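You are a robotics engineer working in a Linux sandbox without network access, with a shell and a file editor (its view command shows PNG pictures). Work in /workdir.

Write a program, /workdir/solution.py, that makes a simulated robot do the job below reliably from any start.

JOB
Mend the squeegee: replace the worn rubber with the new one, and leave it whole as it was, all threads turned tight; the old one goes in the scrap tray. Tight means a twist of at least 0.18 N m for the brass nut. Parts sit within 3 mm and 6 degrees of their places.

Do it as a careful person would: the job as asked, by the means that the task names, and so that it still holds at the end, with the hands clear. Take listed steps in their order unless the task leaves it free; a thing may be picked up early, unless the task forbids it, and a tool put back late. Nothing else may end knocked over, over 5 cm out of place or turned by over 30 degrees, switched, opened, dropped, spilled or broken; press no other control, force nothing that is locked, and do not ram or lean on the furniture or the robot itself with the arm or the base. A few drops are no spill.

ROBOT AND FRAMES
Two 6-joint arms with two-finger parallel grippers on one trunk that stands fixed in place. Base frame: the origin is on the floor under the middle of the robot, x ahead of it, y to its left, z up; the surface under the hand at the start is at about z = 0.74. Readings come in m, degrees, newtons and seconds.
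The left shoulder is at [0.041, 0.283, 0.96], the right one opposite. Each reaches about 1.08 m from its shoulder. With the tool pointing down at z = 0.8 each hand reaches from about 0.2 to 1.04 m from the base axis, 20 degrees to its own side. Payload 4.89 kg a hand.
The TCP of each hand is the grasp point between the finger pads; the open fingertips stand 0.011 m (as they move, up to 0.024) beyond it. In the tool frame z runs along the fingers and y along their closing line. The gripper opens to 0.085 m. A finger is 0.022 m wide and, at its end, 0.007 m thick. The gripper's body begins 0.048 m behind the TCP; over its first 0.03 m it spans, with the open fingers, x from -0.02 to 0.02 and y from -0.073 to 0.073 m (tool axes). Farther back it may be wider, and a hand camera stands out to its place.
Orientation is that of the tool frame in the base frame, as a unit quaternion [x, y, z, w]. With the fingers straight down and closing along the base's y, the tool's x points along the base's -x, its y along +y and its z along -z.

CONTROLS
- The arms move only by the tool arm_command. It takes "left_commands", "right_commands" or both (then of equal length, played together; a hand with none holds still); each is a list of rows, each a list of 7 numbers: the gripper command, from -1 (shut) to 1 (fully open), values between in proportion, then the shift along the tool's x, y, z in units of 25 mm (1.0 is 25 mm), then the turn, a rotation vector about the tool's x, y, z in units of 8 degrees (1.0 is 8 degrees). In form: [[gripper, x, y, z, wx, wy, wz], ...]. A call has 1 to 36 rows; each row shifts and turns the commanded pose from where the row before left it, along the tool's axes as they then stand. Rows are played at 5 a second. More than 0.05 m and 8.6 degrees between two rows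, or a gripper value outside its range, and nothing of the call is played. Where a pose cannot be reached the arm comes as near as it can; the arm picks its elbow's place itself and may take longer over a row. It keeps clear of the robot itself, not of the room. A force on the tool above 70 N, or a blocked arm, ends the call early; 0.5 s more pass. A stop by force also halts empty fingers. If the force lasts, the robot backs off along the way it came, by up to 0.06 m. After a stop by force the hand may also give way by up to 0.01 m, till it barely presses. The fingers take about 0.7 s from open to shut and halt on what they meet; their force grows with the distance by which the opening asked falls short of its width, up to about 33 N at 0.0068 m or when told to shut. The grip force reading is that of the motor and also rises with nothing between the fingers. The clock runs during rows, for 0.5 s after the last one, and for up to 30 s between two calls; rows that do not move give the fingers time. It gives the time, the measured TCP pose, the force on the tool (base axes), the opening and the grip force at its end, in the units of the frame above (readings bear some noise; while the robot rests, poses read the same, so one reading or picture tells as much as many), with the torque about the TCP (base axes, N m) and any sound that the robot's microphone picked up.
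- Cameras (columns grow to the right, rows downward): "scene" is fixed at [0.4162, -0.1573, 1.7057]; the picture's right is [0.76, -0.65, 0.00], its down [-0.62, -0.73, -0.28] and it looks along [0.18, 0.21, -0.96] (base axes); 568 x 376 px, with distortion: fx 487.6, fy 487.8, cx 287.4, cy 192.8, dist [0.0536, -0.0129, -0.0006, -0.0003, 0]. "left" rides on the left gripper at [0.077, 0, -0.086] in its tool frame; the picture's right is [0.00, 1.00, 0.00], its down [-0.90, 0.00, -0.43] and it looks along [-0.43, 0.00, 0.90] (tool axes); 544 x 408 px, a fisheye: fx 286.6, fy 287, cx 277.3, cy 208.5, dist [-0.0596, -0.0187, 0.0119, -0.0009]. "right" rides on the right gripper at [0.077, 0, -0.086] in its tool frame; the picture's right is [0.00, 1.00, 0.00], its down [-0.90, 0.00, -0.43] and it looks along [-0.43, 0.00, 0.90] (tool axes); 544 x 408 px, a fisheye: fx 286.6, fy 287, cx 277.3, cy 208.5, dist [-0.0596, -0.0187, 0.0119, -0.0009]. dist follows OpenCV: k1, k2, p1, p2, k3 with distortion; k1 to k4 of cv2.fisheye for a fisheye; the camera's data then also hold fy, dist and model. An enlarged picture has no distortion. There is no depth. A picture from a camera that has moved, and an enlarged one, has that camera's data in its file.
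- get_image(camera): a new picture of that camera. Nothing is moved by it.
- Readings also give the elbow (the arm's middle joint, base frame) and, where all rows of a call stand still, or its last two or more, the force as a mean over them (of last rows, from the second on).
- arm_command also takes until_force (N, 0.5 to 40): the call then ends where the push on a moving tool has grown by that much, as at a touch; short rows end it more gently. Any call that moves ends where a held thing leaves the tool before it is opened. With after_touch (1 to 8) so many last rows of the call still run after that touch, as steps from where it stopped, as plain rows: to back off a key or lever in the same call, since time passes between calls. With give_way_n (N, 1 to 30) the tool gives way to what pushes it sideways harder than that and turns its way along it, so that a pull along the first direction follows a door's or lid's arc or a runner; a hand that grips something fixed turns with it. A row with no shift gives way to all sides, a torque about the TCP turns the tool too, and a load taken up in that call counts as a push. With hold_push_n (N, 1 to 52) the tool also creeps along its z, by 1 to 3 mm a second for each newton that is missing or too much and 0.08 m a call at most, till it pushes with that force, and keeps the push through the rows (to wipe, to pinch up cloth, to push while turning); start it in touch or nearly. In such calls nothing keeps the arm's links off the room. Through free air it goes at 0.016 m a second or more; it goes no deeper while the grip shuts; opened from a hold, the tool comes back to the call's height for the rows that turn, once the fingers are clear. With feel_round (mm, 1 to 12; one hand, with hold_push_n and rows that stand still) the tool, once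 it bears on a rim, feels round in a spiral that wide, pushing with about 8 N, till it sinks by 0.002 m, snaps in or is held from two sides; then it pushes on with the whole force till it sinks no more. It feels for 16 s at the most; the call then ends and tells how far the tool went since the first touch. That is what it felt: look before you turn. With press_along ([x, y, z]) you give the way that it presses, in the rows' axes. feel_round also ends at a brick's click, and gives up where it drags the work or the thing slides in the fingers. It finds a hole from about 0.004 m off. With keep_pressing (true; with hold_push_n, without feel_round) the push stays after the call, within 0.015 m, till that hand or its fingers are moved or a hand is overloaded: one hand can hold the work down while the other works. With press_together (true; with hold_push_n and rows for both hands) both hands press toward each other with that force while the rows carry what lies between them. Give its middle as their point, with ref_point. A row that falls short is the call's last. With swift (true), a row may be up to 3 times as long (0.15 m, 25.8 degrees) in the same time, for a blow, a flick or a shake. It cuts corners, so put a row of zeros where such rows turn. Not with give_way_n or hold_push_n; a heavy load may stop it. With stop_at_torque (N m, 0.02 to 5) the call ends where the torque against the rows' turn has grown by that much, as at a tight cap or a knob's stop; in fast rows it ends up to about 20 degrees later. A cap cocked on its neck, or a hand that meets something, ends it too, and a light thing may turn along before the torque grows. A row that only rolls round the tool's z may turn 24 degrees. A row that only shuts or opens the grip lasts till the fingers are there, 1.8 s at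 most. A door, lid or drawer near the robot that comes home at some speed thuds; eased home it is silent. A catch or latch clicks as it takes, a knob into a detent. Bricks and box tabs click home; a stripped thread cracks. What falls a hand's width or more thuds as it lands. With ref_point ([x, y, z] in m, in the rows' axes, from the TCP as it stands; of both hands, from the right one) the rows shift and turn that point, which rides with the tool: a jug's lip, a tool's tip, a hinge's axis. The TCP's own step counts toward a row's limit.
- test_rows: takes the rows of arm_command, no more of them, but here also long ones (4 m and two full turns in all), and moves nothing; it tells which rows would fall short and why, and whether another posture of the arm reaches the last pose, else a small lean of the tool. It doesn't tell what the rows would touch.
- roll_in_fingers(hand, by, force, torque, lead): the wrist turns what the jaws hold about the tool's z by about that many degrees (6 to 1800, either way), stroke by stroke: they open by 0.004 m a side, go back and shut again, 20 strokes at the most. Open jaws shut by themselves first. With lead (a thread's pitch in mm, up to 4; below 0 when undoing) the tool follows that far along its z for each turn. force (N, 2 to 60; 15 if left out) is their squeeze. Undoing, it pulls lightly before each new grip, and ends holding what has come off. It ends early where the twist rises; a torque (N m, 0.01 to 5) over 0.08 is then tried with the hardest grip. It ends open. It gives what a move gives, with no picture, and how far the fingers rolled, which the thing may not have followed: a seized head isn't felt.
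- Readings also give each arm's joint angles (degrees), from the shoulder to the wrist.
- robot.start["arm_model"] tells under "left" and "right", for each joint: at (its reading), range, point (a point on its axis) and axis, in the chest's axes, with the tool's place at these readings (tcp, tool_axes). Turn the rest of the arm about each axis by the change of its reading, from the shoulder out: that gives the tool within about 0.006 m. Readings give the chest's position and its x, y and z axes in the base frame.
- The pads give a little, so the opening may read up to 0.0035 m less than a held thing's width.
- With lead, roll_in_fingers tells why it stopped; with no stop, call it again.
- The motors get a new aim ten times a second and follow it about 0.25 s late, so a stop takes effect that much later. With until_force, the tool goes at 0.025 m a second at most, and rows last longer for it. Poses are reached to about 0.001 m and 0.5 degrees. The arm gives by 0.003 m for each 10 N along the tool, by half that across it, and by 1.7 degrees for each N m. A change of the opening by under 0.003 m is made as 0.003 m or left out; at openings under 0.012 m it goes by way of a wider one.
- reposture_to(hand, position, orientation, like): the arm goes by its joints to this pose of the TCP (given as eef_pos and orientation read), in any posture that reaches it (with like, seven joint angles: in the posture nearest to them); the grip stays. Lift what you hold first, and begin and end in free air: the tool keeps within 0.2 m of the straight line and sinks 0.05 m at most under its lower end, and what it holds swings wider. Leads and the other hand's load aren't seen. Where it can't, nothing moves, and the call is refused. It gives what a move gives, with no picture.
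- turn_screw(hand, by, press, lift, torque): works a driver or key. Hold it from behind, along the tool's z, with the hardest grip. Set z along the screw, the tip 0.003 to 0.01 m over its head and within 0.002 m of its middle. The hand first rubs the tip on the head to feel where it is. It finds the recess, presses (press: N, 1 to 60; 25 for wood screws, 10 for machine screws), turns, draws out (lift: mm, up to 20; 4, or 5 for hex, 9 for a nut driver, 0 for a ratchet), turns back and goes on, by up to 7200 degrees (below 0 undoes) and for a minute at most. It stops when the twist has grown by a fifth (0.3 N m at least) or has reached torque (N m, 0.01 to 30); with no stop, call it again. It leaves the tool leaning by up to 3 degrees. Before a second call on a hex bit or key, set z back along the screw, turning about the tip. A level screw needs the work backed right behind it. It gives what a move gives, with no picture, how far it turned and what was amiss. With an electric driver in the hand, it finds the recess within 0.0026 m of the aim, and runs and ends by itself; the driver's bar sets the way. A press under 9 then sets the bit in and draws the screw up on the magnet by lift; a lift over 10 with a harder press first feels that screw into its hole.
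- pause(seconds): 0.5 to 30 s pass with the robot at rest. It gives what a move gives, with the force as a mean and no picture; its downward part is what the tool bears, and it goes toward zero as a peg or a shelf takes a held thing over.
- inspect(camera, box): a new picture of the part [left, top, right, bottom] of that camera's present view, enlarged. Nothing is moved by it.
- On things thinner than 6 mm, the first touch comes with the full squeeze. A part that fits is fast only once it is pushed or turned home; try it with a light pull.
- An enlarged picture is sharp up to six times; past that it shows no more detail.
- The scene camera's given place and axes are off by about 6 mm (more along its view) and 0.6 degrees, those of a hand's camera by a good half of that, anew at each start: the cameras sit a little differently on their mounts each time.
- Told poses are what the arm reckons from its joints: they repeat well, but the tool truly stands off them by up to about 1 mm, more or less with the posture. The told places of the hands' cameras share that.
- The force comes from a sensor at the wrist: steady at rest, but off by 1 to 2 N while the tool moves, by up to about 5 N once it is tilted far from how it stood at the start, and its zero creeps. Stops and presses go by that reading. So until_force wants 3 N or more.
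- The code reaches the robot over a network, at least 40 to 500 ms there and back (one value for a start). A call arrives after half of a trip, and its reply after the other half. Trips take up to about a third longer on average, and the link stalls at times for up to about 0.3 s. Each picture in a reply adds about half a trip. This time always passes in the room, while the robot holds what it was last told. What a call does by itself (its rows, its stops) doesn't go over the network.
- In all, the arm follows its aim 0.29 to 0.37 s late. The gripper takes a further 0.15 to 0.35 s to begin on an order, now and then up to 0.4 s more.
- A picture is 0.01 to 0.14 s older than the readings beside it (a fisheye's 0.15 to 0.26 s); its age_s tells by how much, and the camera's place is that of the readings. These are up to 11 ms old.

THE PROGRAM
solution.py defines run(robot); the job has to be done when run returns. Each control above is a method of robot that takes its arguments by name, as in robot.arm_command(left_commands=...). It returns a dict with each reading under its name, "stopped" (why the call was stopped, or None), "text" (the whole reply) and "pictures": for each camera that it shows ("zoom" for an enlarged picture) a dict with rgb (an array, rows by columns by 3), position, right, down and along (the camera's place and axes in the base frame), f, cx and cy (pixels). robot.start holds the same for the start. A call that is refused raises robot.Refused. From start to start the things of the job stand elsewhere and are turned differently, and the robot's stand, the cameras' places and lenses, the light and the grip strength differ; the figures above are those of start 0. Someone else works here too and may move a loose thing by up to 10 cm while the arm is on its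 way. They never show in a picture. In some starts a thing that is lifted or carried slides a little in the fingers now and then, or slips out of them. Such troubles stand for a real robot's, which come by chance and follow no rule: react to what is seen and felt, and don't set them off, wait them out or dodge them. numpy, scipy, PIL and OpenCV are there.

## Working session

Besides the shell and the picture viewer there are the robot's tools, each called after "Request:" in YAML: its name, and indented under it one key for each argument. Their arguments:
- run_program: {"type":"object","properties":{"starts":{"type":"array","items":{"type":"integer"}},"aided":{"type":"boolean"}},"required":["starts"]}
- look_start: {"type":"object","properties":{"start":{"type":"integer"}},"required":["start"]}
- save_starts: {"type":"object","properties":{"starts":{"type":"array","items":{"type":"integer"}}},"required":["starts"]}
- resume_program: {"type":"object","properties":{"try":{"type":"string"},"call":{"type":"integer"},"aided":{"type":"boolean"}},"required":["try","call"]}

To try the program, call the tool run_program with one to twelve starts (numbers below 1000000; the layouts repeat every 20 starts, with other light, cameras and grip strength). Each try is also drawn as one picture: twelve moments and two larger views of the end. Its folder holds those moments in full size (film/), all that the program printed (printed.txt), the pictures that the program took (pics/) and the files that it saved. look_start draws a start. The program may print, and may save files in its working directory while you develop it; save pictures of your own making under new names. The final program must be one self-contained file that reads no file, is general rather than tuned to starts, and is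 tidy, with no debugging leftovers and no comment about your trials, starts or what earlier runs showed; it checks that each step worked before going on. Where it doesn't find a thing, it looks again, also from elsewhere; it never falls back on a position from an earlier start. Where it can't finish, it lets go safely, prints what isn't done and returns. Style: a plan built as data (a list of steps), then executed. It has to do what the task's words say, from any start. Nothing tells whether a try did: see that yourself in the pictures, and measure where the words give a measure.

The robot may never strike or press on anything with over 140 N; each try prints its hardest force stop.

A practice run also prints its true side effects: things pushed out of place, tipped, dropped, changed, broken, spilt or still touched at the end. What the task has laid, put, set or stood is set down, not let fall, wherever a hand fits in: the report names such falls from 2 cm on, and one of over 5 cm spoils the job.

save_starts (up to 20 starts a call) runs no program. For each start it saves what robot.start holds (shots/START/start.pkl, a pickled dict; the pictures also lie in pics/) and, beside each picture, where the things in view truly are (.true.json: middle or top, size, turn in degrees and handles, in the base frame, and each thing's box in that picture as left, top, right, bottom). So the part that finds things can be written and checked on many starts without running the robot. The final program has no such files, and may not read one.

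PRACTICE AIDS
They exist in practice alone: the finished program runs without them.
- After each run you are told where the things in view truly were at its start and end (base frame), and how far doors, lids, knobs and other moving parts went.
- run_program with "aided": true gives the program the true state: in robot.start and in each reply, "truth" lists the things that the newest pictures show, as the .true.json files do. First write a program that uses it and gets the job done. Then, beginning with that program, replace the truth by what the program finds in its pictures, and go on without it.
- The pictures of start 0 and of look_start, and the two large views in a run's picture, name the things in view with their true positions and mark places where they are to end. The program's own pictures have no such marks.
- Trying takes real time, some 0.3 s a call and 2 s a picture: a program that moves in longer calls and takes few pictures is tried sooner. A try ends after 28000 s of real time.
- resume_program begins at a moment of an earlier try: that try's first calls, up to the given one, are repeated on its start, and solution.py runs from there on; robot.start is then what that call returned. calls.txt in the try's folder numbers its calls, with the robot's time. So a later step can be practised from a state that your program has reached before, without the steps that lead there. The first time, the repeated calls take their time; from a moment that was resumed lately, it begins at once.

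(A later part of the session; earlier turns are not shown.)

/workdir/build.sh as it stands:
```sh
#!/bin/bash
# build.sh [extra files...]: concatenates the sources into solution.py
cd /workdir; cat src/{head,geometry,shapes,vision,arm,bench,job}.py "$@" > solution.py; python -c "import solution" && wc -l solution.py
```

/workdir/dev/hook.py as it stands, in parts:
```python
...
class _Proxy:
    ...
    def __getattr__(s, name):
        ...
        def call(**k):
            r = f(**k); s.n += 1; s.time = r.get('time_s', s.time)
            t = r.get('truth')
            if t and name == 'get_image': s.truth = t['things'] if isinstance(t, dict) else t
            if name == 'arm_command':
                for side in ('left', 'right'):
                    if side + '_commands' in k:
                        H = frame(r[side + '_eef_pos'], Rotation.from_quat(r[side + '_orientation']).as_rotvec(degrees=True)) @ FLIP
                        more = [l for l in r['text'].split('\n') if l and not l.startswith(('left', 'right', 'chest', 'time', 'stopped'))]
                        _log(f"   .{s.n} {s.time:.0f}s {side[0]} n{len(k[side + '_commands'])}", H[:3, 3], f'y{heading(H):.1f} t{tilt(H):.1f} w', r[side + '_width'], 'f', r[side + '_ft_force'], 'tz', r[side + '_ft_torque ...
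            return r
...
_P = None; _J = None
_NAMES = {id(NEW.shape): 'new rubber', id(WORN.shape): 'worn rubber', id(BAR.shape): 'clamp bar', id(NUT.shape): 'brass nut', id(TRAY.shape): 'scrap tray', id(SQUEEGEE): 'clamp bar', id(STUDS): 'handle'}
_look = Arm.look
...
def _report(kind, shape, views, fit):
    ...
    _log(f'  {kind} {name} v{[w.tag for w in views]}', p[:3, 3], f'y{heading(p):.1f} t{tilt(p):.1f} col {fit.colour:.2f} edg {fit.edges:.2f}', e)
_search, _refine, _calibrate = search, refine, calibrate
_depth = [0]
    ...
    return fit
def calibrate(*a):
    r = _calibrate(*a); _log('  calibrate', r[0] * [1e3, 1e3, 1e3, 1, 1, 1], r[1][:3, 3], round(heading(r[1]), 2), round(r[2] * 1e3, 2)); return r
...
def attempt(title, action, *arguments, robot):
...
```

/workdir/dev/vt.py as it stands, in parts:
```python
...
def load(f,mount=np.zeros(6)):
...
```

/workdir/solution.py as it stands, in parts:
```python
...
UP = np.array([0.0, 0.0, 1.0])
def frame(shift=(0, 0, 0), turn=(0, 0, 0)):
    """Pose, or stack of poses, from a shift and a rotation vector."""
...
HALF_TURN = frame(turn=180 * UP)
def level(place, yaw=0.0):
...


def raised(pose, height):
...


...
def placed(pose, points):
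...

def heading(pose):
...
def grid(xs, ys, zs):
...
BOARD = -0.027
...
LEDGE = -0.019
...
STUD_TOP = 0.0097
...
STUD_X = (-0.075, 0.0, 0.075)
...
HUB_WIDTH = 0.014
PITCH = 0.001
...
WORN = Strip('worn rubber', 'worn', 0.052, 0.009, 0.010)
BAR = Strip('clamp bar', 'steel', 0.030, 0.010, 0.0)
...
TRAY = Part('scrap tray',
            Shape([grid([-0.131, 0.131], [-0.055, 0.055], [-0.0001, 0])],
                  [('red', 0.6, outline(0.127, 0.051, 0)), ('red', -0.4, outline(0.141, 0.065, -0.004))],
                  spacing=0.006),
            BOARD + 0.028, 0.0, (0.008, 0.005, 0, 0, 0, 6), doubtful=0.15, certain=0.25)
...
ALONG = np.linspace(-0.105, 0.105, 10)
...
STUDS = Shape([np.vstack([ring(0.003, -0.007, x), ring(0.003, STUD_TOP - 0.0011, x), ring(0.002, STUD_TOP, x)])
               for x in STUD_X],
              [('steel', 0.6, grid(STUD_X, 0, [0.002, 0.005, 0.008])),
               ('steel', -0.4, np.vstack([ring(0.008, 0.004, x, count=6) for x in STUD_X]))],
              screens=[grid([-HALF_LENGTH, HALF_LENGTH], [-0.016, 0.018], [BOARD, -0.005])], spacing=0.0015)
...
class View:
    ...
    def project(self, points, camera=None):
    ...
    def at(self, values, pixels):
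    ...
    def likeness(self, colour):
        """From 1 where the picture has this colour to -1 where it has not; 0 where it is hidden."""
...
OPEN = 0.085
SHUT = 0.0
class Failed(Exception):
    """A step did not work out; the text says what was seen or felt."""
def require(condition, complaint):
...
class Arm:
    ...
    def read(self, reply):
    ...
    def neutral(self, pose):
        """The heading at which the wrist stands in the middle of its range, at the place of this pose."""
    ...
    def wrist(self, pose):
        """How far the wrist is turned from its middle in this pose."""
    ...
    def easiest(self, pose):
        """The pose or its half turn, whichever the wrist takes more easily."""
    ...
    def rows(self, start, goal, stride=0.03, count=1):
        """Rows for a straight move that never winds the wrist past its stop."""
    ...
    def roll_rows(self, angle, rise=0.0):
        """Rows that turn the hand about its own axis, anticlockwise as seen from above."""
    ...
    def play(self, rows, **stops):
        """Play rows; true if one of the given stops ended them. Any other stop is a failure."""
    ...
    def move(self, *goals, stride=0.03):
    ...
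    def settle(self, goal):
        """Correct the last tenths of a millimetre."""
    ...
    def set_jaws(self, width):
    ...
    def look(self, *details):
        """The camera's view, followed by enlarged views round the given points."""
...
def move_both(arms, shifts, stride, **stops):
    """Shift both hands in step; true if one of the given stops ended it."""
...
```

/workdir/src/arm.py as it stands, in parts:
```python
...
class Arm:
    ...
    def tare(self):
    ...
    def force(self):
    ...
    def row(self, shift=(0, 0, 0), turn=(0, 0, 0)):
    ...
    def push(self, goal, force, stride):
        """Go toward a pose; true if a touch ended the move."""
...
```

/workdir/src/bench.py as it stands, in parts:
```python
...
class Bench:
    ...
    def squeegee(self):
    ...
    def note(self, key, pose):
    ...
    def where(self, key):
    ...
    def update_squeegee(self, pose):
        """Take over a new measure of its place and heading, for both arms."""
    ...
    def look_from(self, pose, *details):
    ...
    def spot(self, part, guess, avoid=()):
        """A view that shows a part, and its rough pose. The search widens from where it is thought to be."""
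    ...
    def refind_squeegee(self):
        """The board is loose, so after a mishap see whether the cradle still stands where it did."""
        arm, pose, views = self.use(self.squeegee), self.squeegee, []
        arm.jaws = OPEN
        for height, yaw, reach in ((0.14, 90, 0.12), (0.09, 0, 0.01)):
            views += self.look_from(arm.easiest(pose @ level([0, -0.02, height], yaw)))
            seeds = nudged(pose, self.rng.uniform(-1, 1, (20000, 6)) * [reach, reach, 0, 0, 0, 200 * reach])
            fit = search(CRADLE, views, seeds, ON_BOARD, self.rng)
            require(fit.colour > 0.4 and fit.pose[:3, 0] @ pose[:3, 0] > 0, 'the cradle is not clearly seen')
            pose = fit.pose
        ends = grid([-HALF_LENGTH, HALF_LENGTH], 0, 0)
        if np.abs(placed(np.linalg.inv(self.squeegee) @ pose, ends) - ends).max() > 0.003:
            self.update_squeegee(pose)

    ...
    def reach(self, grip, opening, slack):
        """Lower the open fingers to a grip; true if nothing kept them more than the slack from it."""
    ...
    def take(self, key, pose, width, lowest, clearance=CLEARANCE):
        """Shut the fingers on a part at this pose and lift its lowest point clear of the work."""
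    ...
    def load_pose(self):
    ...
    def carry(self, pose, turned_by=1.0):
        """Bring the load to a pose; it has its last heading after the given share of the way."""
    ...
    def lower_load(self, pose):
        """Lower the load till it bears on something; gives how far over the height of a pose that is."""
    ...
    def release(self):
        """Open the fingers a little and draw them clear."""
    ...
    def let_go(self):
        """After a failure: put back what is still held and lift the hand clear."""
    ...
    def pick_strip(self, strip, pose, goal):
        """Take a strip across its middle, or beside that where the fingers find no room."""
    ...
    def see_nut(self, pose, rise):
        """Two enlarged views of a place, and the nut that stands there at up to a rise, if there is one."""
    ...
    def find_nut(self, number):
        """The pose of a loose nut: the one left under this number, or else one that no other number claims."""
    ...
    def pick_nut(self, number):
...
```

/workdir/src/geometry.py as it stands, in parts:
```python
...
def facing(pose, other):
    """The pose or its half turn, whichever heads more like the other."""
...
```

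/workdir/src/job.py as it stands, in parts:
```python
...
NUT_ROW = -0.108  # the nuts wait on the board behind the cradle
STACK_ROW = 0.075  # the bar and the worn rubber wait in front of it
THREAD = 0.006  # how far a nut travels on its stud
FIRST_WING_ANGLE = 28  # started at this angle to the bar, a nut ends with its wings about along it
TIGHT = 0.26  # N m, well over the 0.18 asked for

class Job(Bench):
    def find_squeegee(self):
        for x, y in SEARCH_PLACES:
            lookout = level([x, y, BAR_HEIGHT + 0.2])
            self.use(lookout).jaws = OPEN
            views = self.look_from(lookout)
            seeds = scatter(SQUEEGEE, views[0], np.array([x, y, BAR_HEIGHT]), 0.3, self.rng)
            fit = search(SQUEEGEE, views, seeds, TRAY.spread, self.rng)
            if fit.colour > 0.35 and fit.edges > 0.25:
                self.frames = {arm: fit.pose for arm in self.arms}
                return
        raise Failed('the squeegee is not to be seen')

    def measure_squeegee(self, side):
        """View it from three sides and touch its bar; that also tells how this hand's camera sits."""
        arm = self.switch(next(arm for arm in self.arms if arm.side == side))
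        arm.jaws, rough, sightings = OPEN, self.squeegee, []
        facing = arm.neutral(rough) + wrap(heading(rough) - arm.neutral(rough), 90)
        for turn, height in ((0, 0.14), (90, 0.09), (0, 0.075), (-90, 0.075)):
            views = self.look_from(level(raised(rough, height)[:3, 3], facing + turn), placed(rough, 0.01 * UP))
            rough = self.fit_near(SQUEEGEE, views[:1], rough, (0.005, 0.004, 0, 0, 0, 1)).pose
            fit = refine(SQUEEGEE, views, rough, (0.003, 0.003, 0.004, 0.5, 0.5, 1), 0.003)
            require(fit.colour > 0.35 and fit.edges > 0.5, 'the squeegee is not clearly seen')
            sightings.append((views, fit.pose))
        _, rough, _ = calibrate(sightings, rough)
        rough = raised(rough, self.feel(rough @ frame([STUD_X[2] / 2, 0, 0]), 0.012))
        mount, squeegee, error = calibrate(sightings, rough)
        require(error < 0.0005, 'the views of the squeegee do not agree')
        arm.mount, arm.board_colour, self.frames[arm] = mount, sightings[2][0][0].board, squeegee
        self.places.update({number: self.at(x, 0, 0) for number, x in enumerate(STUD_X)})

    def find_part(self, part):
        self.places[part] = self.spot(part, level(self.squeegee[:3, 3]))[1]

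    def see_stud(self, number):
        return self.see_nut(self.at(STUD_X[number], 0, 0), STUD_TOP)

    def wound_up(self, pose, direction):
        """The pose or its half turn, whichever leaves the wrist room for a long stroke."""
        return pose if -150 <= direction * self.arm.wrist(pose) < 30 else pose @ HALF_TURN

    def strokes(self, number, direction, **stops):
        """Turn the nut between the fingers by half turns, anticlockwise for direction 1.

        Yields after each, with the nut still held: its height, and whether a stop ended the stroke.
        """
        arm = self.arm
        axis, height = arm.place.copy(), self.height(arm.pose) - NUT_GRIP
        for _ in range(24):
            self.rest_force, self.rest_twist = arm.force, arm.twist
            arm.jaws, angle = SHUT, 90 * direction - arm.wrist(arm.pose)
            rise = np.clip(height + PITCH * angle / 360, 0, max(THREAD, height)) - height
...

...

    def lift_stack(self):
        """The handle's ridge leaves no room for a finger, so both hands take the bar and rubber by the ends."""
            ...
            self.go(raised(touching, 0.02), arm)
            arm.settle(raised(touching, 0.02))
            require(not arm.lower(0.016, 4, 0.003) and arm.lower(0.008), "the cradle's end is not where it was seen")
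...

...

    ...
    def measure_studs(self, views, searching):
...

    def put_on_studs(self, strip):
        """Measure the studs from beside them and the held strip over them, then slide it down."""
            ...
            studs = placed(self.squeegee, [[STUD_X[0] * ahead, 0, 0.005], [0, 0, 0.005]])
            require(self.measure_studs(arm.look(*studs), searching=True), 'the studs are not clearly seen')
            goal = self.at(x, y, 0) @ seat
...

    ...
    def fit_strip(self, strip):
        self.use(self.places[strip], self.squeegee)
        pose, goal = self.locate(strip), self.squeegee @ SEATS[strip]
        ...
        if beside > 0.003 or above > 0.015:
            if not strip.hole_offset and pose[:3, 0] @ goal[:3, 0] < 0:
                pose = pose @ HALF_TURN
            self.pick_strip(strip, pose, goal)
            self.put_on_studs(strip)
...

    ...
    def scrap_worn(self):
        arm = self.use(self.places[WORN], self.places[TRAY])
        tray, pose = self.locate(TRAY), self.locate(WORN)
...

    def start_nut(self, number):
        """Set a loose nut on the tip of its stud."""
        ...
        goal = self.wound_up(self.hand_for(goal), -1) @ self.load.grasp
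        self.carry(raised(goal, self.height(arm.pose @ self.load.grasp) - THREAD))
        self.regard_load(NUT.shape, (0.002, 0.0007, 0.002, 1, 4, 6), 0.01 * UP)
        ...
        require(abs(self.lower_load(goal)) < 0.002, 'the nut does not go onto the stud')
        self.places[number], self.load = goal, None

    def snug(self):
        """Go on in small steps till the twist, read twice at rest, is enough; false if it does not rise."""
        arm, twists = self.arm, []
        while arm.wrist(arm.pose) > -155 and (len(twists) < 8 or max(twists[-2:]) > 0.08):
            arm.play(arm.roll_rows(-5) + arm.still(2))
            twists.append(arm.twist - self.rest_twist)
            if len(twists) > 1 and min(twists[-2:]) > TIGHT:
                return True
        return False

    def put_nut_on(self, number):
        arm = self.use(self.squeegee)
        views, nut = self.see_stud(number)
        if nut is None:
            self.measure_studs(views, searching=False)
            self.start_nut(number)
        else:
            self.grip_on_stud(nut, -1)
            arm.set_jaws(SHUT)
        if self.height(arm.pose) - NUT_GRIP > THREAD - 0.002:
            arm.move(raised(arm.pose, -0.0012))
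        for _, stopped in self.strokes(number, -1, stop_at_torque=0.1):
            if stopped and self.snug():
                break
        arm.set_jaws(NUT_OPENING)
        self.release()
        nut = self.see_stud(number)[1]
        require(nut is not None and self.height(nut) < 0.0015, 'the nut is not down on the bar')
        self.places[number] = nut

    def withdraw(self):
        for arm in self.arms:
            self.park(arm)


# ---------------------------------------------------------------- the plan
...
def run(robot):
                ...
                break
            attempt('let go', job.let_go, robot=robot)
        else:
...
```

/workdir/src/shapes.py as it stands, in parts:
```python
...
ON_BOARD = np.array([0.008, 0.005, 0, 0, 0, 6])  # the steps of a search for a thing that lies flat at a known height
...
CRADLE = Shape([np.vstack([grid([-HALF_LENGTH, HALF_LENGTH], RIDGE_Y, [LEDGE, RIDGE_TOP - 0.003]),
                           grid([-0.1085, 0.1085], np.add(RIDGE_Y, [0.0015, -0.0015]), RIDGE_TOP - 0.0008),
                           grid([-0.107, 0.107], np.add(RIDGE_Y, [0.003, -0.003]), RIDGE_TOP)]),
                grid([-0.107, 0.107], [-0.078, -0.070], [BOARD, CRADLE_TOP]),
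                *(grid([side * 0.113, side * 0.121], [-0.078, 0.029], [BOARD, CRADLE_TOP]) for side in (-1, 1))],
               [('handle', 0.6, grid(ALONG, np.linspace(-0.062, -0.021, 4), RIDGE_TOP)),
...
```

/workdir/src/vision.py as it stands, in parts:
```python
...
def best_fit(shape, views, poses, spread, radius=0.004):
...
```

```bash
cd /workdir; python - <<'EOF'
s=open('src/job.py').read()
def rep(a,b,n=1):
    global s
    assert s.count(a)>=1,a
    s=s.replace(a,b)
def between(a,b,new):
    global s
    i=s.index(a); j=s.index(b,i); s=s[:i]+new+s[j:]
rep("TIGHT = 0.26","CENTRING = 0.00007  # how far the hand gives way per newton that a nut pulls it aside\nTIGHT = 0.26")
rep("seeds, TRAY.spread, self.rng","seeds, ON_BOARD, self.rng")
rep("facing = arm.neutral(rough)","ahead = arm.neutral(rough)"); rep("facing + turn","ahead + turn")
rep("        self.places.update({number: self.at(x, 0, 0) for number, x in enumerate(STUD_X)})","        self.places.update({number: frame([x, 0, 0]) for number, x in enumerate(STUD_X)})")
rep("self.places[part] = self.spot(part, level(self.squeegee[:3, 3]))[1]","self.note(part, self.spot(part, level(self.squeegee[:3, 3]))[1])")
between("    def see_stud","    def wound_up",'''    def measure_studs(self, views):
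        steps = np.linspace(-0.003, 0.003, 5)
        starts = self.squeegee @ frame(grid(steps, steps, 0))
        fit = best_fit(STUDS, views, starts, (0.0015, 0.0015, 0.0003, 0, 0, 0.7), 0.0015)
        require(fit.edges > 0.5, 'the studs are not clearly seen')
        self.update_squeegee(fit.pose)

    def nut_on_stud(self, number):
        """The pose of the nut on this stud, or None if the stud is seen bare."""
        views, nut = self.see_nut(self.at(STUD_X[number], 0, 0), STUD_TOP)
        if nut is None:
            self.measure_studs(views)
        return nut

''')
between("    def strokes","    def lift_stack",'''    def strokes(self, direction, **stops):
        """Turn the nut between the fingers by half turns, anticlockwise for direction 1.

        Yields after each, with the nut still held: its height, and whether a stop ended the stroke.
        """
        arm = self.arm
        height = self.height(arm.aim) - NUT_GRIP
        for _ in range(24):
            arm.jaws, angle = SHUT, 90 * direction - arm.wrist(arm.aim)
            rise = np.clip(height + PITCH * angle / 360, 0, max(THREAD, height)) - height
            stopped = arm.play([arm.row(), *arm.roll_rows(angle, rise)], **stops)
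            require(abs(arm.width - HUB_WIDTH) < 0.003, 'the nut is not between the fingers')
            height += rise
            yield height, stopped
            axis = np.append((arm.aim[:3, 3] + CENTRING * arm.force)[:2], self.squeegee[2, 3] + height + NUT_GRIP)
            back = -180 * direction if direction * arm.wrist(arm.aim) > 30 else 0
            arm.jaws = NUT_OPENING
            arm.play([arm.row(), *arm.rows(arm.aim, level(axis, heading(arm.aim))), *arm.roll_rows(back)])
            arm.tare()
        raise Failed('the nut turns without end')

    def grip_on_stud(self, nut, direction):
        nut = raised(nut, -self.height(nut)) if self.height(nut) < 0.001 else nut
        grip = self.wound_up(raised(nut, NUT_GRIP), direction)
        require(self.reach(grip, NUT_OPENING, slack=0.001), 'the fingers do not get round the nut')

    def comes_free(self):
        """Try the held nut with a light pull."""
        arm, held = self.arm, self.arm.aim
        arm.move(raised(held, 0.003))
        if arm.force[2] > -1.5:
            return True
        arm.move(held)
        return False

    def take_nut_off(self, number):
        arm = self.use(self.squeegee)
        nut = self.nut_on_stud(number)
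        if nut is None:
            self.pick_nut(number)
        else:
            self.grip_on_stud(nut, 1)
            strokes_at_top = 0
            for height, _ in self.strokes(1):
                strokes_at_top += height > THREAD - 0.0002
                if strokes_at_top > 1 and self.comes_free():
                    break
            nut = arm.pose @ frame(-NUT_GRIP * UP)
            self.take(number, nut, HUB_WIDTH, nut[2, 3])
        wait = facing(self.at(STUD_X[number], NUT_ROW, BOARD), self.load_pose())
        self.load = self.load._replace(origin=wait)
        self.carry(raised(wait, self.height(self.load_pose()) - BOARD))
        self.lower_load(wait)
        self.release()
        require(self.height(self.find_nut(number)) < BOARD + 0.003, 'the nut does not stand on the board')

''')
between("            arm.settle(raised(touching, 0.02))","    def put_on_studs",'''            require(not arm.push(raised(touching, 0.004), 4, 0.003) and arm.push(raised(touching, -0.004), 3, 0.001),
                    "the cradle's end is not where it was seen")
            arm.move(raised(arm.aim, 0.001))
            arm.tare()
            inward.append(corner[:3, 0])
        inward = np.array(inward)

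        def squeeze():
            return np.array([-arm.force @ way for arm, way in zip(self.arms, inward)])

        try:
            move_both(self.arms, 0.003 * inward, 0.002)
            for _ in range(10):
                if squeeze().mean() < 10:
                    move_both(self.arms, 0.001 * inward * (squeeze() < squeeze().min() + 3)[:, None], 0.002)
            for shift, stride in ((0.036 * UP, 0.003), (STACK_ROW * self.squeegee[:3, 1], 0.01)):
                require(squeeze().min() > 5, 'the hands have no hold on the worn rubber')
                move_both(self.arms, [shift, shift], stride)
        finally:
            move_both(self.arms, [-0.052 * UP] * 2, 0.002, until_force=4)
            move_both(self.arms, -0.008 * inward, 0.002)
            move_both(self.arms, [0.08 * UP] * 2, 0.02)

    def bare_studs(self):
        self.lift_stack()
        self.places[WORN] = frame([0, STACK_ROW + WORN.hole_offset, WORN.rest])
        self.places[BAR] = frame([0, STACK_ROW, BAR.rest + WORN.thickness])
        self.use(self.squeegee).jaws = OPEN
        view, = self.look_from(self.arm.easiest(self.at(0, 0, 0.11)))
        ledge = placed(self.squeegee, grid(ALONG, [-0.008, 0.011], LEDGE))
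        require(view.at(view.likeness('handle'), view.project(ledge)).mean() > 0, 'the studs are still covered')

''')
rep("require(self.measure_studs(arm.look(*studs), searching=True), 'the studs are not clearly seen')","self.measure_studs(arm.look(*studs))")
rep("self.use(self.places[strip], self.squeegee)","self.use(self.where(strip), self.squeegee)")
rep("""            if not strip.hole_offset and pose[:3, 0] @ goal[:3, 0] < 0:
                pose = pose @ HALF_TURN
            self.pick_strip(strip, pose, goal)""","""            self.pick_strip(strip, pose if strip.hole_offset else facing(pose, goal), goal)""")
rep("self.use(self.places[WORN], self.places[TRAY])","self.use(self.where(WORN), self.where(TRAY))")
rep("self.height(arm.pose @ self.load.grasp) - THREAD","self.height(self.load_pose()) - THREAD")
rep("        self.places[number], self.load = goal, None\n","        self.note(number, goal)\n        self.load = None\n")
between("    def snug","    def withdraw",'''    def snug(self):
        """Go on in small steps till the twist, read twice at rest, is enough; false if it does not rise."""
        arm, twists = self.arm, []
        while arm.wrist(arm.aim) > -155 and (len(twists) < 8 or max(twists[-2:]) > 0.08):
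            arm.play(arm.roll_rows(-5) + [arm.row()] * 2)
            twists.append(arm.twist)
            if len(twists) > 1 and min(twists[-2:]) > TIGHT:
                return True
        return False

    def put_nut_on(self, number):
        arm = self.use(self.squeegee)
        nut = self.nut_on_stud(number)
        if nut is None:
            self.start_nut(number)
        else:
            self.grip_on_stud(nut, -1)
            arm.set_jaws(SHUT)
        if self.height(arm.pose) - NUT_GRIP > THREAD - 0.002:
            arm.move(raised(arm.aim, -0.0012))
        for _, stopped in self.strokes(-1, stop_at_torque=0.1):
            if stopped and self.snug():
                break
        arm.set_jaws(NUT_OPENING)
        self.release()
        nut = self.nut_on_stud(number)
        require(nut is not None and self.height(nut) < 0.0015, 'the nut is not down on the bar')
        self.note(number, nut)

    def recover(self):
        self.let_go()
        if all(arm.board_colour is not None for arm in self.arms):
            self.refind_squeegee()

''')
rep("attempt('let go', job.let_go, robot=robot)","attempt('let go and look again', job.recover, robot=robot)")
open('src/job.py','w').write(s)
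s=open('dev/hook.py').read()
rep("id(STUDS): 'handle'}","id(STUDS): 'handle', id(CRADLE): 'handle'}")
rep("_search, _refine, _calibrate = search, refine, calibrate","_search, _refine, _calibrate, _best = search, refine, calibrate, best_fit")
rep("def calibrate(*a):","""def best_fit(shape, views, *a):
    _depth[0] += 1; fit = _best(shape, views, *a); _depth[0] -= 1
    if not _depth[0]: _report('best', shape, views, fit)
    return fit
def calibrate(*a):""")
rep("(r['stopped'] or '')[:75]","(r['stopped'] or '').replace('stopped in row ', 'STOP').replace('hand): the ', '')[:40]")
open('dev/hook.py','w').write(s)
EOF
./build.sh dev/hook.py; python -m pyflakes solution.py 2>&1 | head; grep -n "arm.pose\|\.still\|self.places" src/job.py
```

```text
1264 solution.py
python3.13: No module named pyflakes
43:        self.places.update({number: frame([x, 0, 0]) for number, x in enumerate(STUD_X)})
113:            nut = arm.pose @ frame(-NUT_GRIP * UP)
157:        self.places[WORN] = frame([0, STACK_ROW + WORN.hole_offset, WORN.rest])
158:        self.places[BAR] = frame([0, STACK_ROW, BAR.rest + WORN.thickness])
257:        if self.height(arm.pose) - NUT_GRIP > THREAD - 0.002:
```

Request:
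run_program:
  starts: [0,1,2,8,9,14]
  aided: true

```text
start 0: the program ran to its end; ended at 845 s after 333 calls; force stops 1, the hardest at 100 N; side effects: none; picture: runs/013_start0/film.png
truly, at the start (base frame, m): new rubber middle [0.631, -0.255, 0.764], turned 0.0 degrees; clamp bar middle [0.629, -0.04, 0.774], turned -90.0 degrees; brass nut middle [0.629, 0.035, 0.789], turned -90.0 degrees; brass nut middle [0.629, -0.04, 0.789], turned -90.0 degrees; brass nut middle [0.629, -0.115, 0.789], turned -90.0 degrees; worn rubber middle [0.639, -0.04, 0.764], turned -90.0 degrees; scrap top [0.631, 0.2, 0.756], turned -90.0 degrees; scrap tray middle [0.631, 0.2, 0.766], turned -90.0 degrees; squeegee handle middle [0.605, -0.04, 0.77], turned -90.0 degrees; number two stencil middle [0.396, 0.35, 0.748], turned -94.0 degrees; mending board middle [0.631, -0.04, 0.752], turned -90.0 degrees; letter a stencil middle [0.636, 0.49, 0.748], turned -178.0 degrees
truly, at the end (base frame, m): new rubber middle [0.639, -0.039, 0.764], turned -89.0 degrees; clamp bar middle [0.704, -0.039, 0.757], turned -90.0 degrees; brass nut middle [0.52, 0.034, 0.762], turned 69.0 degrees; brass nut middle [0.521, -0.041, 0.762], turned 69.0 degrees; brass nut middle [0.522, -0.115, 0.762], turned 83.0 degrees; worn rubber middle [0.715, -0.039, 0.766], turned -90.0 degrees; scrap top [0.631, 0.2, 0.756], turned -90.0 degrees; number two stencil middle [0.396, 0.35, 0.748], turned -94.0 degrees; letter a stencil middle [0.636, 0.49, 0.748], turned -178.0 degrees; scrap tray middle [0.631, 0.2, 0.766], turned -90.0 degrees; red t-shirt middle [0.46, -0.737, 0.766], its own corners (two of the hem, then the upper outer ends) [[0.452, -0.755,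 0.741], [0.511, -0.721, 0.741], [0.547, -0.699, 0.745], [0.387, -0.803, 0.741]], the middle of its top edge [0.575, -0.737, 0.741], 24% lying open
take nut 3 off: the nut is not between the fingers
lift the clamp bar and the worn rubber off: the studs are still covered
put the clamp bar on the studs: the views of the clamp bar do not agree
put the clamp bar on the studs: the views of the clamp bar do not agree
put the clamp bar on the studs: the right hand was stopped: stopped in row 6 (right hand): the force on the tool passed its limit at 100 N (the readings are from after the stop); the commanded pose is now the measured one
put the clamp bar on the studs: the views of the clamp bar do not agree
put the clamp bar on the studs: the views of the clamp bar do not agree
Not done: put the clamp bar on the studs; lay the worn rubber in the scrap tray; put nut 2 on and turn it tight; put nut 1 on and turn it tight; put nut 3 on and turn it tight

start 1: the program ran to its end; ended at 784 s after 326 calls; force stops 0; side effects: none; picture: runs/013_start1/film.png
truly, at the start (base frame, m): new rubber middle [0.631, -0.205, 0.764], turned 0.0 degrees; clamp bar middle [0.629, 0.01, 0.774], turned -90.0 degrees; brass nut middle [0.629, 0.085, 0.789], turned -90.0 degrees; brass nut middle [0.629, 0.01, 0.789], turned -90.0 degrees; brass nut middle [0.629, -0.065, 0.789], turned -90.0 degrees; worn rubber middle [0.639, 0.01, 0.764], turned -90.0 degrees; scrap top [0.631, 0.25, 0.756], turned -90.0 degrees; scrap tray middle [0.631, 0.25, 0.766], turned -90.0 degrees; squeegee handle middle [0.605, 0.01, 0.77], turned -90.0 degrees; number two stencil middle [0.396, 0.4, 0.748], turned -94.0 degrees; mending board middle [0.631, 0.01, 0.752], turned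 -90.0 degrees; letter a stencil middle [0.636, 0.54, 0.748], turned -178.0 degrees
truly, at the end (base frame, m): new rubber middle [0.638, 0.01, 0.764], turned -90.0 degrees; clamp bar middle [0.705, 0.01, 0.757], turned -90.0 degrees; brass nut middle [0.522, 0.085, 0.762], turned 68.0 degrees; brass nut middle [0.521, 0.01, 0.762], turned 69.0 degrees; brass nut middle [0.521, -0.065, 0.762], turned 69.0 degrees; worn rubber middle [0.714, 0.01, 0.766], turned -90.0 degrees; scrap top [0.631, 0.25, 0.756], turned -90.0 degrees; number two stencil middle [0.396, 0.4, 0.748], turned -94.0 degrees; letter a stencil middle [0.636, 0.54, 0.748], turned -178.0 degrees; scrap tray middle [0.631, 0.25, 0.766], turned -90.0 degrees; red t-shirt middle [0.46, -0.687, 0.766], its own corners (two of the hem, then the upper outer ends) [[0.453, -0.705, 0.741], [0.511, -0.671, 0.741], [0.547, -0.649, 0.745], [0.387, -0.753, 0.741]], the middle of its top edge [0.575, -0.686, 0.741], 24% lying open
lift the clamp bar and the worn rubber off: the studs are still covered
put the clamp bar on the studs: the views of the clamp bar do not agree
put the clamp bar on the studs: the views of the clamp bar do not agree
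put the clamp bar on the studs: the views of the clamp bar do not agree
put the clamp bar on the studs: the views of the clamp bar do not agree
put the clamp bar on the studs: the views of the clamp bar do not agree
Not done: put the clamp bar on the studs; lay the worn rubber in the scrap tray; put nut 2 on and turn it tight; put nut 1 on and turn it tight; put nut 3 on and turn it tight

start 2: the program ran to its end; ended at 363 s after 152 calls; force stops 0; side effects: none; picture: runs/013_start2/film.png
truly, at the start (base frame, m): new rubber middle [0.731, -0.105, 0.764], turned 0.0 degrees; clamp bar middle [0.729, 0.11, 0.774], turned -90.0 degrees; brass nut middle [0.729, 0.185, 0.789], turned -90.0 degrees; brass nut middle [0.729, 0.11, 0.789], turned -90.0 degrees; brass nut middle [0.729, 0.035, 0.789], turned -90.0 degrees; worn rubber middle [0.739, 0.11, 0.764], turned -90.0 degrees; scrap top [0.731, 0.35, 0.756], turned -90.0 degrees; scrap tray middle [0.731, 0.35, 0.766], turned -90.0 degrees; squeegee handle middle [0.705, 0.11, 0.77], turned -90.0 degrees; number two stencil middle [0.496, 0.5, 0.748], turned -94.0 degrees; mending board middle [0.731, 0.11, 0.752], turned -90.0 degrees; squeegee leaflet middle [0.992, 0.179, 0.873], turned -90.0 degrees; letter a stencil middle [0.736, 0.64, 0.748], turned -178.0 degrees
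truly, at the end (base frame, m): new rubber middle [0.731, -0.105, 0.764], turned 0.0 degrees; clamp bar middle [0.729, 0.109, 0.774], turned -90.0 degrees; brass nut middle [0.729, 0.183, 0.795], turned 81.0 degrees; brass nut middle [0.729, 0.109, 0.789], turned -90.0 degrees; brass nut middle [0.729, 0.034, 0.789], turned -90.0 degrees; worn rubber middle [0.739, 0.109, 0.764], turned -90.0 degrees; scrap top [0.731, 0.35, 0.756], turned -90.0 degrees; number two stencil middle [0.496, 0.5, 0.748], turned -94.0 degrees; red t-shirt middle [0.56, -0.587, 0.766], its own corners (two of the hem, then the upper outer ends) [[0.552, -0.605, 0.741], [0.611, -0.571, 0.741], [0.647, -0.549, 0.745], [0.487, -0.653, 0.741]], the middle of its top edge [0.675, -0.587, 0.741], 24% lying open; scrap tray middle [0.731, 0.35, 0.766], turned -90.0 degrees; letter a stencil middle [0.736, 0.64, 0.748], turned -178.0 degrees
take nut 1 off: the nut is not between the fingers
take nut 1 off: the nut is not between the fingers
take nut 1 off: the nut is not between the fingers
take nut 1 off: the nut is not between the fingers
take nut 1 off: the nut is not between the fingers
Not done: take nut 1 off; take nut 2 off; take nut 3 off; lift the clamp bar and the worn rubber off; put the new rubber on the studs; put the clamp bar on the studs; lay the worn rubber in the scrap tray; put nut 2 on and turn it tight; put nut 1 on and turn it tight; put nut 3 on and turn it tight

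start 8: the program ran to its end; ended at 1499 s after 704 calls; force stops 0; side effects: none; picture: runs/013_start8/film.png
truly, at the start (base frame, m): new rubber middle [0.731, -0.155, 0.764], turned 0.0 degrees; clamp bar middle [0.729, 0.06, 0.774], turned -90.0 degrees; brass nut middle [0.729, 0.135, 0.789], turned -90.0 degrees; brass nut middle [0.729, 0.06, 0.789], turned -90.0 degrees; brass nut middle [0.729, -0.015, 0.789], turned -90.0 degrees; worn rubber middle [0.739, 0.06, 0.764], turned -90.0 degrees; scrap top [0.731, 0.3, 0.756], turned -90.0 degrees; scrap tray middle [0.731, 0.3, 0.766], turned -90.0 degrees; number two stencil middle [0.496, 0.45, 0.748], turned -94.0 degrees; squeegee handle middle [0.705, 0.06, 0.77], turned -90.0 degrees; mending board middle [0.731, 0.06, 0.752], turned -90.0 degrees
truly, at the end (base frame, m): new rubber middle [0.739, 0.06, 0.764], turned -90.0 degrees; clamp bar middle [0.729, 0.06, 0.774], turned -91.0 degrees; brass nut middle [0.73, 0.135, 0.789], turned 15.0 degrees; brass nut middle [0.729, 0.06, 0.789], turned 85.0 degrees; brass nut middle [0.728, -0.015, 0.789], turned -91.0 degrees; worn rubber middle [0.731, 0.299, 0.76], turned 0.0 degrees; scrap top [0.731, 0.3, 0.756], turned -90.0 degrees; number two stencil middle [0.496, 0.45, 0.748], turned -94.0 degrees; red t-shirt middle [0.56, -0.637, 0.766], its own corners (two of the hem, then the upper outer ends) [[0.552, -0.655, 0.741], [0.611, -0.621, 0.741], [0.647, -0.599, 0.745], [0.487, -0.703, 0.741]], the middle of its top edge [0.675, -0.637, 0.741], 24% lying open; scrap tray middle [0.731, 0.3, 0.766], turned -90.0 degrees; letter a stencil middle [0.736, 0.59, 0.748], turned -178.0 degrees
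take nut 1 off: the part slipped out of the fingers
take nut 2 off: the nut is not between the fingers
put nut 2 on and turn it tight: the fingers shut to 0 mm
put nut 2 on and turn it tight: the nut does not go onto the stud
put nut 2 on and turn it tight: the nut does not go onto the stud
put nut 2 on and turn it tight: the nut does not go onto the stud
put nut 3 on and turn it tight: the nut is boxed in
Done: the squeegee has its new rubber, its nuts are tight and the worn rubber is in the tray.

start 9: the program ran to its end; ended at 1315 s after 630 calls; force stops 0; side effects: none; picture: runs/013_start9/film.png
truly, at the start (base frame, m): new rubber middle [0.631, -0.255, 0.764], turned 0.0 degrees; clamp bar middle [0.629, -0.04, 0.774], turned -90.0 degrees; brass nut middle [0.629, 0.035, 0.789], turned -90.0 degrees; brass nut middle [0.629, -0.04, 0.789], turned -90.0 degrees; brass nut middle [0.629, -0.115, 0.789], turned -90.0 degrees; worn rubber middle [0.639, -0.04, 0.764], turned -90.0 degrees; scrap top [0.631, 0.2, 0.756], turned -90.0 degrees; scrap tray middle [0.631, 0.2, 0.766], turned -90.0 degrees; squeegee handle middle [0.605, -0.04, 0.77], turned -90.0 degrees; number two stencil middle [0.396, 0.35, 0.748], turned -94.0 degrees; mending board middle [0.631, -0.04, 0.752], turned -90.0 degrees; letter a stencil middle [0.636, 0.49, 0.748], turned -178.0 degrees; squeegee leaflet middle [0.899, -0.028, 0.873], turned -90.0 degrees
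truly, at the end (base frame, m): new rubber middle [0.639, -0.04, 0.764], turned -91.0 degrees; clamp bar middle [0.63, -0.04, 0.774], turned -91.0 degrees; brass nut middle [0.63, 0.035, 0.789], turned 90.0 degrees; brass nut middle [0.629, -0.04, 0.789], turned 89.0 degrees; brass nut middle [0.629, -0.115, 0.789], turned -95.0 degrees; worn rubber middle [0.633, 0.199, 0.76], turned 0.0 degrees; scrap top [0.631, 0.2, 0.756], turned -90.0 degrees; number two stencil middle [0.396, 0.35, 0.748], turned -94.0 degrees; letter a stencil middle [0.636, 0.49, 0.748], turned -178.0 degrees; scrap tray middle [0.631, 0.2, 0.766], turned -90.0 degrees; red t-shirt middle [0.46, -0.737, 0.766], its own corners (two of the hem, then the upper outer ends) [[0.453, -0.755, 0.741], [0.511, -0.721, 0.741], [0.547, -0.699, 0.745], [0.387, -0.803, 0.741]], the middle of its top edge [0.575, -0.736, 0.741], 24% lying open
take nut 2 off: the nut is not between the fingers
take nut 3 off: the nut is not between the fingers
put nut 1 on and turn it tight: the nut does not go onto the stud
put nut 3 on and turn it tight: the nut has slid in the fingers
put nut 3 on and turn it tight: the nut is boxed in
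Done: the squeegee has its new rubber, its nuts are tight and the worn rubber is in the tray.

start 14: the program ran to its end; ended at 789 s after 345 calls; force stops 1, the hardest at 111 N; side effects: none; picture: runs/013_start14/film.png
truly, at the start (base frame, m): new rubber middle [0.631, -0.305, 0.764], turned 0.0 degrees; clamp bar middle [0.629, -0.09, 0.774], turned -90.0 degrees; brass nut middle [0.629, -0.015, 0.789], turned -90.0 degrees; brass nut middle [0.629, -0.09, 0.789], turned -90.0 degrees; brass nut middle [0.629, -0.165, 0.789], turned -90.0 degrees; worn rubber middle [0.639, -0.09, 0.764], turned -90.0 degrees; scrap top [0.631, 0.15, 0.756], turned -90.0 degrees; scrap tray middle [0.631, 0.15, 0.766], turned -90.0 degrees; squeegee handle middle [0.605, -0.09, 0.77], turned -90.0 degrees; mending board middle [0.631, -0.09, 0.752], turned -90.0 degrees; letter a stencil middle [0.636, 0.44, 0.748], turned -178.0 degrees; number two stencil middle [0.396, 0.3, 0.748], turned -94.0 degrees; squeegee leaflet middle [0.892, -0.078, 0.873], turned -92.0 degrees
truly, at the end (base frame, m): new rubber middle [0.64, -0.091, 0.764], turned -90.0 degrees; clamp bar middle [0.705, -0.09, 0.757], turned -89.0 degrees; brass nut middle [0.521, -0.017, 0.762], turned 69.0 degrees; brass nut middle [0.521, -0.092, 0.762], turned 69.0 degrees; brass nut middle [0.522, -0.166, 0.762], turned 90.0 degrees; worn rubber middle [0.715, -0.09, 0.766], turned -90.0 degrees; scrap top [0.631, 0.15, 0.756], turned -90.0 degrees; number two stencil middle [0.396, 0.3, 0.748], turned -94.0 degrees; letter a stencil middle [0.636, 0.44, 0.748], turned -178.0 degrees; scrap tray middle [0.631, 0.15, 0.766], turned -90.0 degrees; red t-shirt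 middle [0.46, -0.787, 0.766], its own corners (two of the hem, then the upper outer ends) [[0.452, -0.805, 0.741], [0.511, -0.771, 0.741], [0.547, -0.749, 0.745], [0.387, -0.853, 0.741]], the middle of its top edge [0.575, -0.787, 0.741], 24% lying open
take nut 3 off: the part slipped out of the fingers
lift the clamp bar and the worn rubber off: the studs are still covered
put the clamp bar on the studs: the views of the clamp bar do not agree
put the clamp bar on the studs: the views of the clamp bar do not agree
put the clamp bar on the studs: the views of the clamp bar do not agree
put the clamp bar on the studs: the right hand was stopped: stopped in row 5 (right hand): the force on the tool passed its limit at 111 N (the readings are from after the stop); the commanded pose is now the measured one
put the clamp bar on the studs: the views of the clamp bar do not agree
Not done: put the clamp bar on the studs; lay the worn rubber in the scrap tray; put nut 2 on and turn it tight; put nut 1 on and turn it tight; put nut 3 on and turn it tight
```

```bash
cd /workdir; cat > dev/lg.sh <<'EOF'
#!/bin/bash
# lg.sh run from to : compact log between patterns
sed -n "/$2/,/$3/p" /workdir/runs/$1/log.txt | sed "s/true tilt/tt/; s/{'until_force': \([0-9]*\)}/uf\1/; s/{'stop_at_torque': \([0-9.]*\)}/sat\1/; s/ (left.*\| (right.*//; s/^ *//; s/  */ /g; s/, / /g" | cut -c1-150
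EOF
chmod +x dev/lg.sh; dev/lg.sh 013_start2 '== take nut 1' 'END' | head -75
```

```text
== take nut 1 off (call 39 87s)
.40 95s r n21 [ 0.4983 -0.3655 0.9997] y-0.1 t0.1 w 0.0849 f [0.3 0.2 -0.7] tz 0.01 
.41 99s l n15 [0.7286 0.1235 0.8536] y-90.2 t0.4 w 0.0443 f [-0.3 -0.3 -0.4] tz -0.01 
.44 101s l n5 [0.729 0.1944 0.8544] y-90.0 t0.4 w 0.0443 f [-1.5 -0.2 -0.8] tz 0.01 
search brass nut v[13 14] [0.7288 0.1844 0.7772] y-90.5 t0.0 col 0.94 edg 0.98 ERR [-0.2 -0.6 -1.8] yaw -0.5 tt 0
.47 105s l n4 [0.7289 0.1836 0.8343] y-90.5 t0.4 w 0.0443 f [-0.5 -0.2 0.0] tz 0.01 
.48 107s l n10 [0.7291 0.1836 0.8061] y-90.5 t0.4 w 0.0443 f [-0.1 0.1 -0.2] tz 0.0 uf4 
.49 111s l n9 [0.7285 0.1843 0.807 ] y81.5 t0.2 w 0.0133 f [-0.3 1.7 1.0] tz -0.01 
.50 114s l n10 [0.7289 0.1838 0.8069] y-98.5 t0.2 w 0.044 f [-0.4 -0.3 -0.5] tz 0.02 
.51 117s l n9 [0.7286 0.184 0.8075] y81.2 t0.2 w 0.0127 f [-0.9 -0.6 0.3] tz -0.03 
.52 121s l n10 [0.7285 0.184 0.8076] y-98.4 t0.2 w 0.044 f [-0.4 -0.3 0.3] tz 0.0 
.53 124s l n9 [0.7286 0.1835 0.8085] y81.4 t0.2 w 0.0127 f [-0.3 0.4 0.0] tz -0.03 
.54 127s l n10 [0.7288 0.1835 0.809 ] y-98.8 t0.2 w 0.044 f [-0.2 -0.4 -0.1] tz 0.0 
.55 130s l n9 [0.7286 0.1833 0.8093] y81.5 t0.3 w 0.0127 f [-0.8 -1.0 -0.6] tz -0.03 
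.56 134s l n10 [0.7287 0.1834 0.8095] y-98.5 t0.4 w 0.044 f [-0.5 -0.2 0.2] tz -0.01 
.57 137s l n9 [0.7288 0.1837 0.8103] y81.4 t0.2 w 0.0127 f [0.4 -0.8 -0.7] tz -0.02 
.58 140s l n10 [0.7288 0.1838 0.8104] y-98.6 t0.4 w 0.044 f [-0.6 -0.6 0.5] tz 0.0 
.59 143s l n9 [0.7285 0.1836 0.8107] y81.6 t0.3 w 0.0127 f [-1.2 -0.2 -1.1] tz -0.03 
.60 147s l n10 [0.7285 0.1836 0.8109] y-98.6 t0.3 w 0.044 f [-0.1 -0.1 -0.6] tz 0.01 
.61 150s l n9 [0.7286 0.1837 0.8116] y81.5 t0.1 w 0.0127 f [-0.8 -0.3 0.4] tz -0.03 
.62 154s l n10 [0.7285 0.1833 0.8118] y-98.8 t0.2 w 0.044 f [-0.2 -1.0 0.6] tz 0.0 
.63 157s l n9 [0.7286 0.1841 0.8122] y81.8 t0.3 w 0.0127 f [0.2 1.2 0.0] tz -0.02 
.64 160s l n10 [0.7284 0.1836 0.8123] y-98.8 t0.4 w 0.044 f [-0.5 -0.4 -0.2] tz 0.0 
.65 164s l n9 [0.7287 0.1834 0.8134] y81.6 t0.0 w 0.0127 f [-1.3 -0.7 0.2] tz -0.03 
.66 167s l n10 [0.7286 0.1832 0.8134] y-98.6 t0.1 w 0.044 f [-0.2 -0.2 0.3] tz 0.0 
.67 171s l n9 [0.7286 0.1835 0.8139] y81.4 t0.1 w 0.0127 f [0.0 -0.1 -0.3] tz 0.02 
.68 174s l n10 [0.7286 0.1835 0.8153] y-98.8 t0.2 w 0.044 f [-0.6 -0.7 -0.2] tz 0.01 
.69 178s l n9 [0.7287 0.1838 0.8177] y81.2 t0.1 w 0.0037 f [-0.3 2.3 4.8] tz -0.02 
!! FAILED Failed('the nut is not between the fingers')
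== let go and look again (call 69 178s)
.70 181s l n1 [0.7288 0.1838 0.8167] y81.2 t0.1 w 0.0161 f [-0.3 -0.7 0.3] tz 0.01 
.71 182s l n4 [0.7285 0.183 0.8501] y81.2 t0.1 w 0.0161 f [-0.4 -0.5 -0.2] tz 0.0 
.72 186s l n14 [0.7085 0.1089 0.9223] y-0.2 t0.4 w 0.0853 f [-0.7 -0.9 -0.3] tz 0.01 
search handle v[15] [0.7279 0.1099 0.778 ] y-90.1 t0.0 col 0.78 edg 0.43 ERR [-1.1 1. -1. ] yaw -0.1 tt 0
.74 191s l n14 [0.7077 0.1092 0.8719] y-89.9 t0.3 w 0.0853 f [-0.2 -0.5 0.5] tz 0.01 
search handle v[15 16] [0.7279 0.1107 0.778 ] y-90.0 t0.0 col 0.80 edg 0.40 ERR [-1.1 1.7 -1. ] yaw -0.0 tt 0
== take nut 1 off (call 75 191s)
.76 195s l n3 [0.7288 0.124 0.857 ] y-89.9 t0.2 w 0.045 f [-0.6 -0.8 0.4] tz 0.01 
.79 198s l n5 [0.7286 0.1941 0.8565] y-89.9 t0.2 w 0.045 f [-0.2 -0.6 0.2] tz 0.01 
search brass nut v[17 18] [0.729 0.1836 0.7829] y80.8 t0.0 col 0.99 edg 0.98 ERR [ 0. -0.4 -1.1] yaw -0.2 tt 0
.82 201s l n5 [0.7292 0.1824 0.8421] y-99.0 t0.2 w 0.045 f [-1.0 -0.5 -0.1] tz 0.01 
.83 204s l n10 [0.7293 0.1825 0.8144] y-99.0 t0.2 w 0.045 f [-1.0 -0.5 0.3] tz 0.02 uf4 
.84 208s l n9 [0.729 0.1842 0.8148] y81.8 t0.4 w 0.0139 f [-1.9 6.0 1.7] tz -0.02 
.85 211s l n10 [0.7286 0.1829 0.8153] y-98.9 t0.2 w 0.044 f [0.3 -0.6 -0.1] tz 0.01 
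.86 214s l n9 [0.7285 0.1838 0.8159] y81.8 t0.2 w 0.0139 f [0.2 2.2 -0.7] tz 0.01 
.87 218s l n10 [0.7285 0.1838 0.8159] y-98.8 t0.2 w 0.044 f [0.1 -0.4 -0.5] tz 0.01 
.88 221s l n9 [0.729 0.1834 0.818 ] y81.2 t0.2 w 0.0037 f [-1.2 -0.2 4.5] tz 0.0 
!! FAILED Failed('the nut is not between the fingers')
== let go and look again (call 88 221s)
.89 222s l n1 [0.7288 0.1835 0.818 ] y81.4 t0.2 w 0.0161 f [-1.1 -0.3 -0.3] tz 0.01 
.90 224s l n4 [0.7286 0.1833 0.8506] y81.4 t0.2 w 0.0161 f [-0.2 -0.5 -0.4] tz -0.01 
.91 228s l n14 [0.7083 0.1085 0.922 ] y-0.1 t0.4 w 0.0849 f [-0.6 -0.1 -0.4] tz 0.01 
search handle v[19] [0.7282 0.1099 0.778 ] y-90.1 t0.0 col 0.78 edg 0.47 ERR [-0.8 0.9 -1. ] yaw -0.1 tt 0
.93 232s l n14 [0.7082 0.109 0.8716] y-89.8 t0.2 w 0.0849 f [-0.1 -0.1 0.3] tz 0.01 
search handle v[19 20] [0.7284 0.1102 0.778 ] y-90.1 t0.0 col 0.78 edg 0.47 ERR [-0.6 1.3 -1. ] yaw -0.1 tt 0
== take nut 1 off (call 94 232s)
.95 237s l n3 [0.7283 0.1241 0.8563] y-89.9 t0.4 w 0.044 f [0.2 -0.3 0.3] tz 0.02 
.98 239s l n4 [0.7283 0.1939 0.8568] y-89.9 t0.4 w 0.044 f [-0.5 -0.5 -0.1] tz 0.0 
search brass nut v[21 22] [0.7289 0.1835 0.7835] y-98.5 t0.0 col 0.99 edg 0.96 ERR [-0.1 -0.5 -1.5] yaw 0.5 tt 0
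.101 243s l n5 [0.7287 0.1828 0.8424] y-98.3 t0.4 w 0.044 f [-0.1 -0.6 0.1] tz 0.01 
.102 245s l n10 [0.7291 0.1829 0.8151] y-98.3 t0.4 w 0.044 f [-0.5 -0.7 0.1] tz 0.01 uf4 
.103 249s l n9 [0.729 0.1838 0.8155] y81.7 t0.5 w 0.0139 f [-0.1 2.1 0.3] tz 0.01 
.104 252s l n10 [0.7288 0.1831 0.8155] y-98.7 t0.3 w 0.044 f [-0.9 -0.7 -0.6] tz 0.01 
.105 255s l n9 [0.7293 0.1831 0.8177] y81.2 t0.2 w 0.0037 f [-1.1 1.1 4.6] tz 0.0 
!! FAILED Failed('the nut is not between the fingers')
== let go and look again (call 105 255s)
.106 257s l n1 [0.7291 0.1832 0.8176] y81.4 t0.1 w 0.0161 f [-0.7 -1.3 -0.5] tz 0.02 
.107 259s l n4 [0.7286 0.1827 0.8504] y81.4 t0.3 w 0.0161 f [-0.4 -0.6 -1.0] tz 0.0 
.108 262s l n14 [0.7083 0.1092 0.9218] y0.0 t0.3 w 0.0853 f [-0.2 0.0 0.1] tz 0.01 
search handle v[23] [0.728 0.1098 0.778 ] y-89.9 t0.0 col 0.79 edg 0.44 ERR [-1. 0.7 -1. ] yaw 0.1 tt 0
.110 267s l n14 [0.7073 0.1086 0.8712] y-89.8 t0.2 w 0.0853 f [-0.1 -0.8 0.2] tz 0.03 
search handle v[23 24] [0.7281 0.1105 0.778 ] y-89.9 t0.0 col 0.79 edg 0.43 ERR [-0.9 1.5 -1. ] yaw 0.1 tt 0
== take nut 1 off (call 111 267s)
.112 271s l n3 [0.7286 0.1239 0.8567] y-89.8 t0.4 w 0.0443 f [-0.4 -0.3 -0.1] tz 0.01 
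.115 274s l n5 [0.7279 0.1933 0.8568] y-89.8 t0.4 w 0.0443 f [-0.1 -0.4 -0.1] tz 0.0 
```

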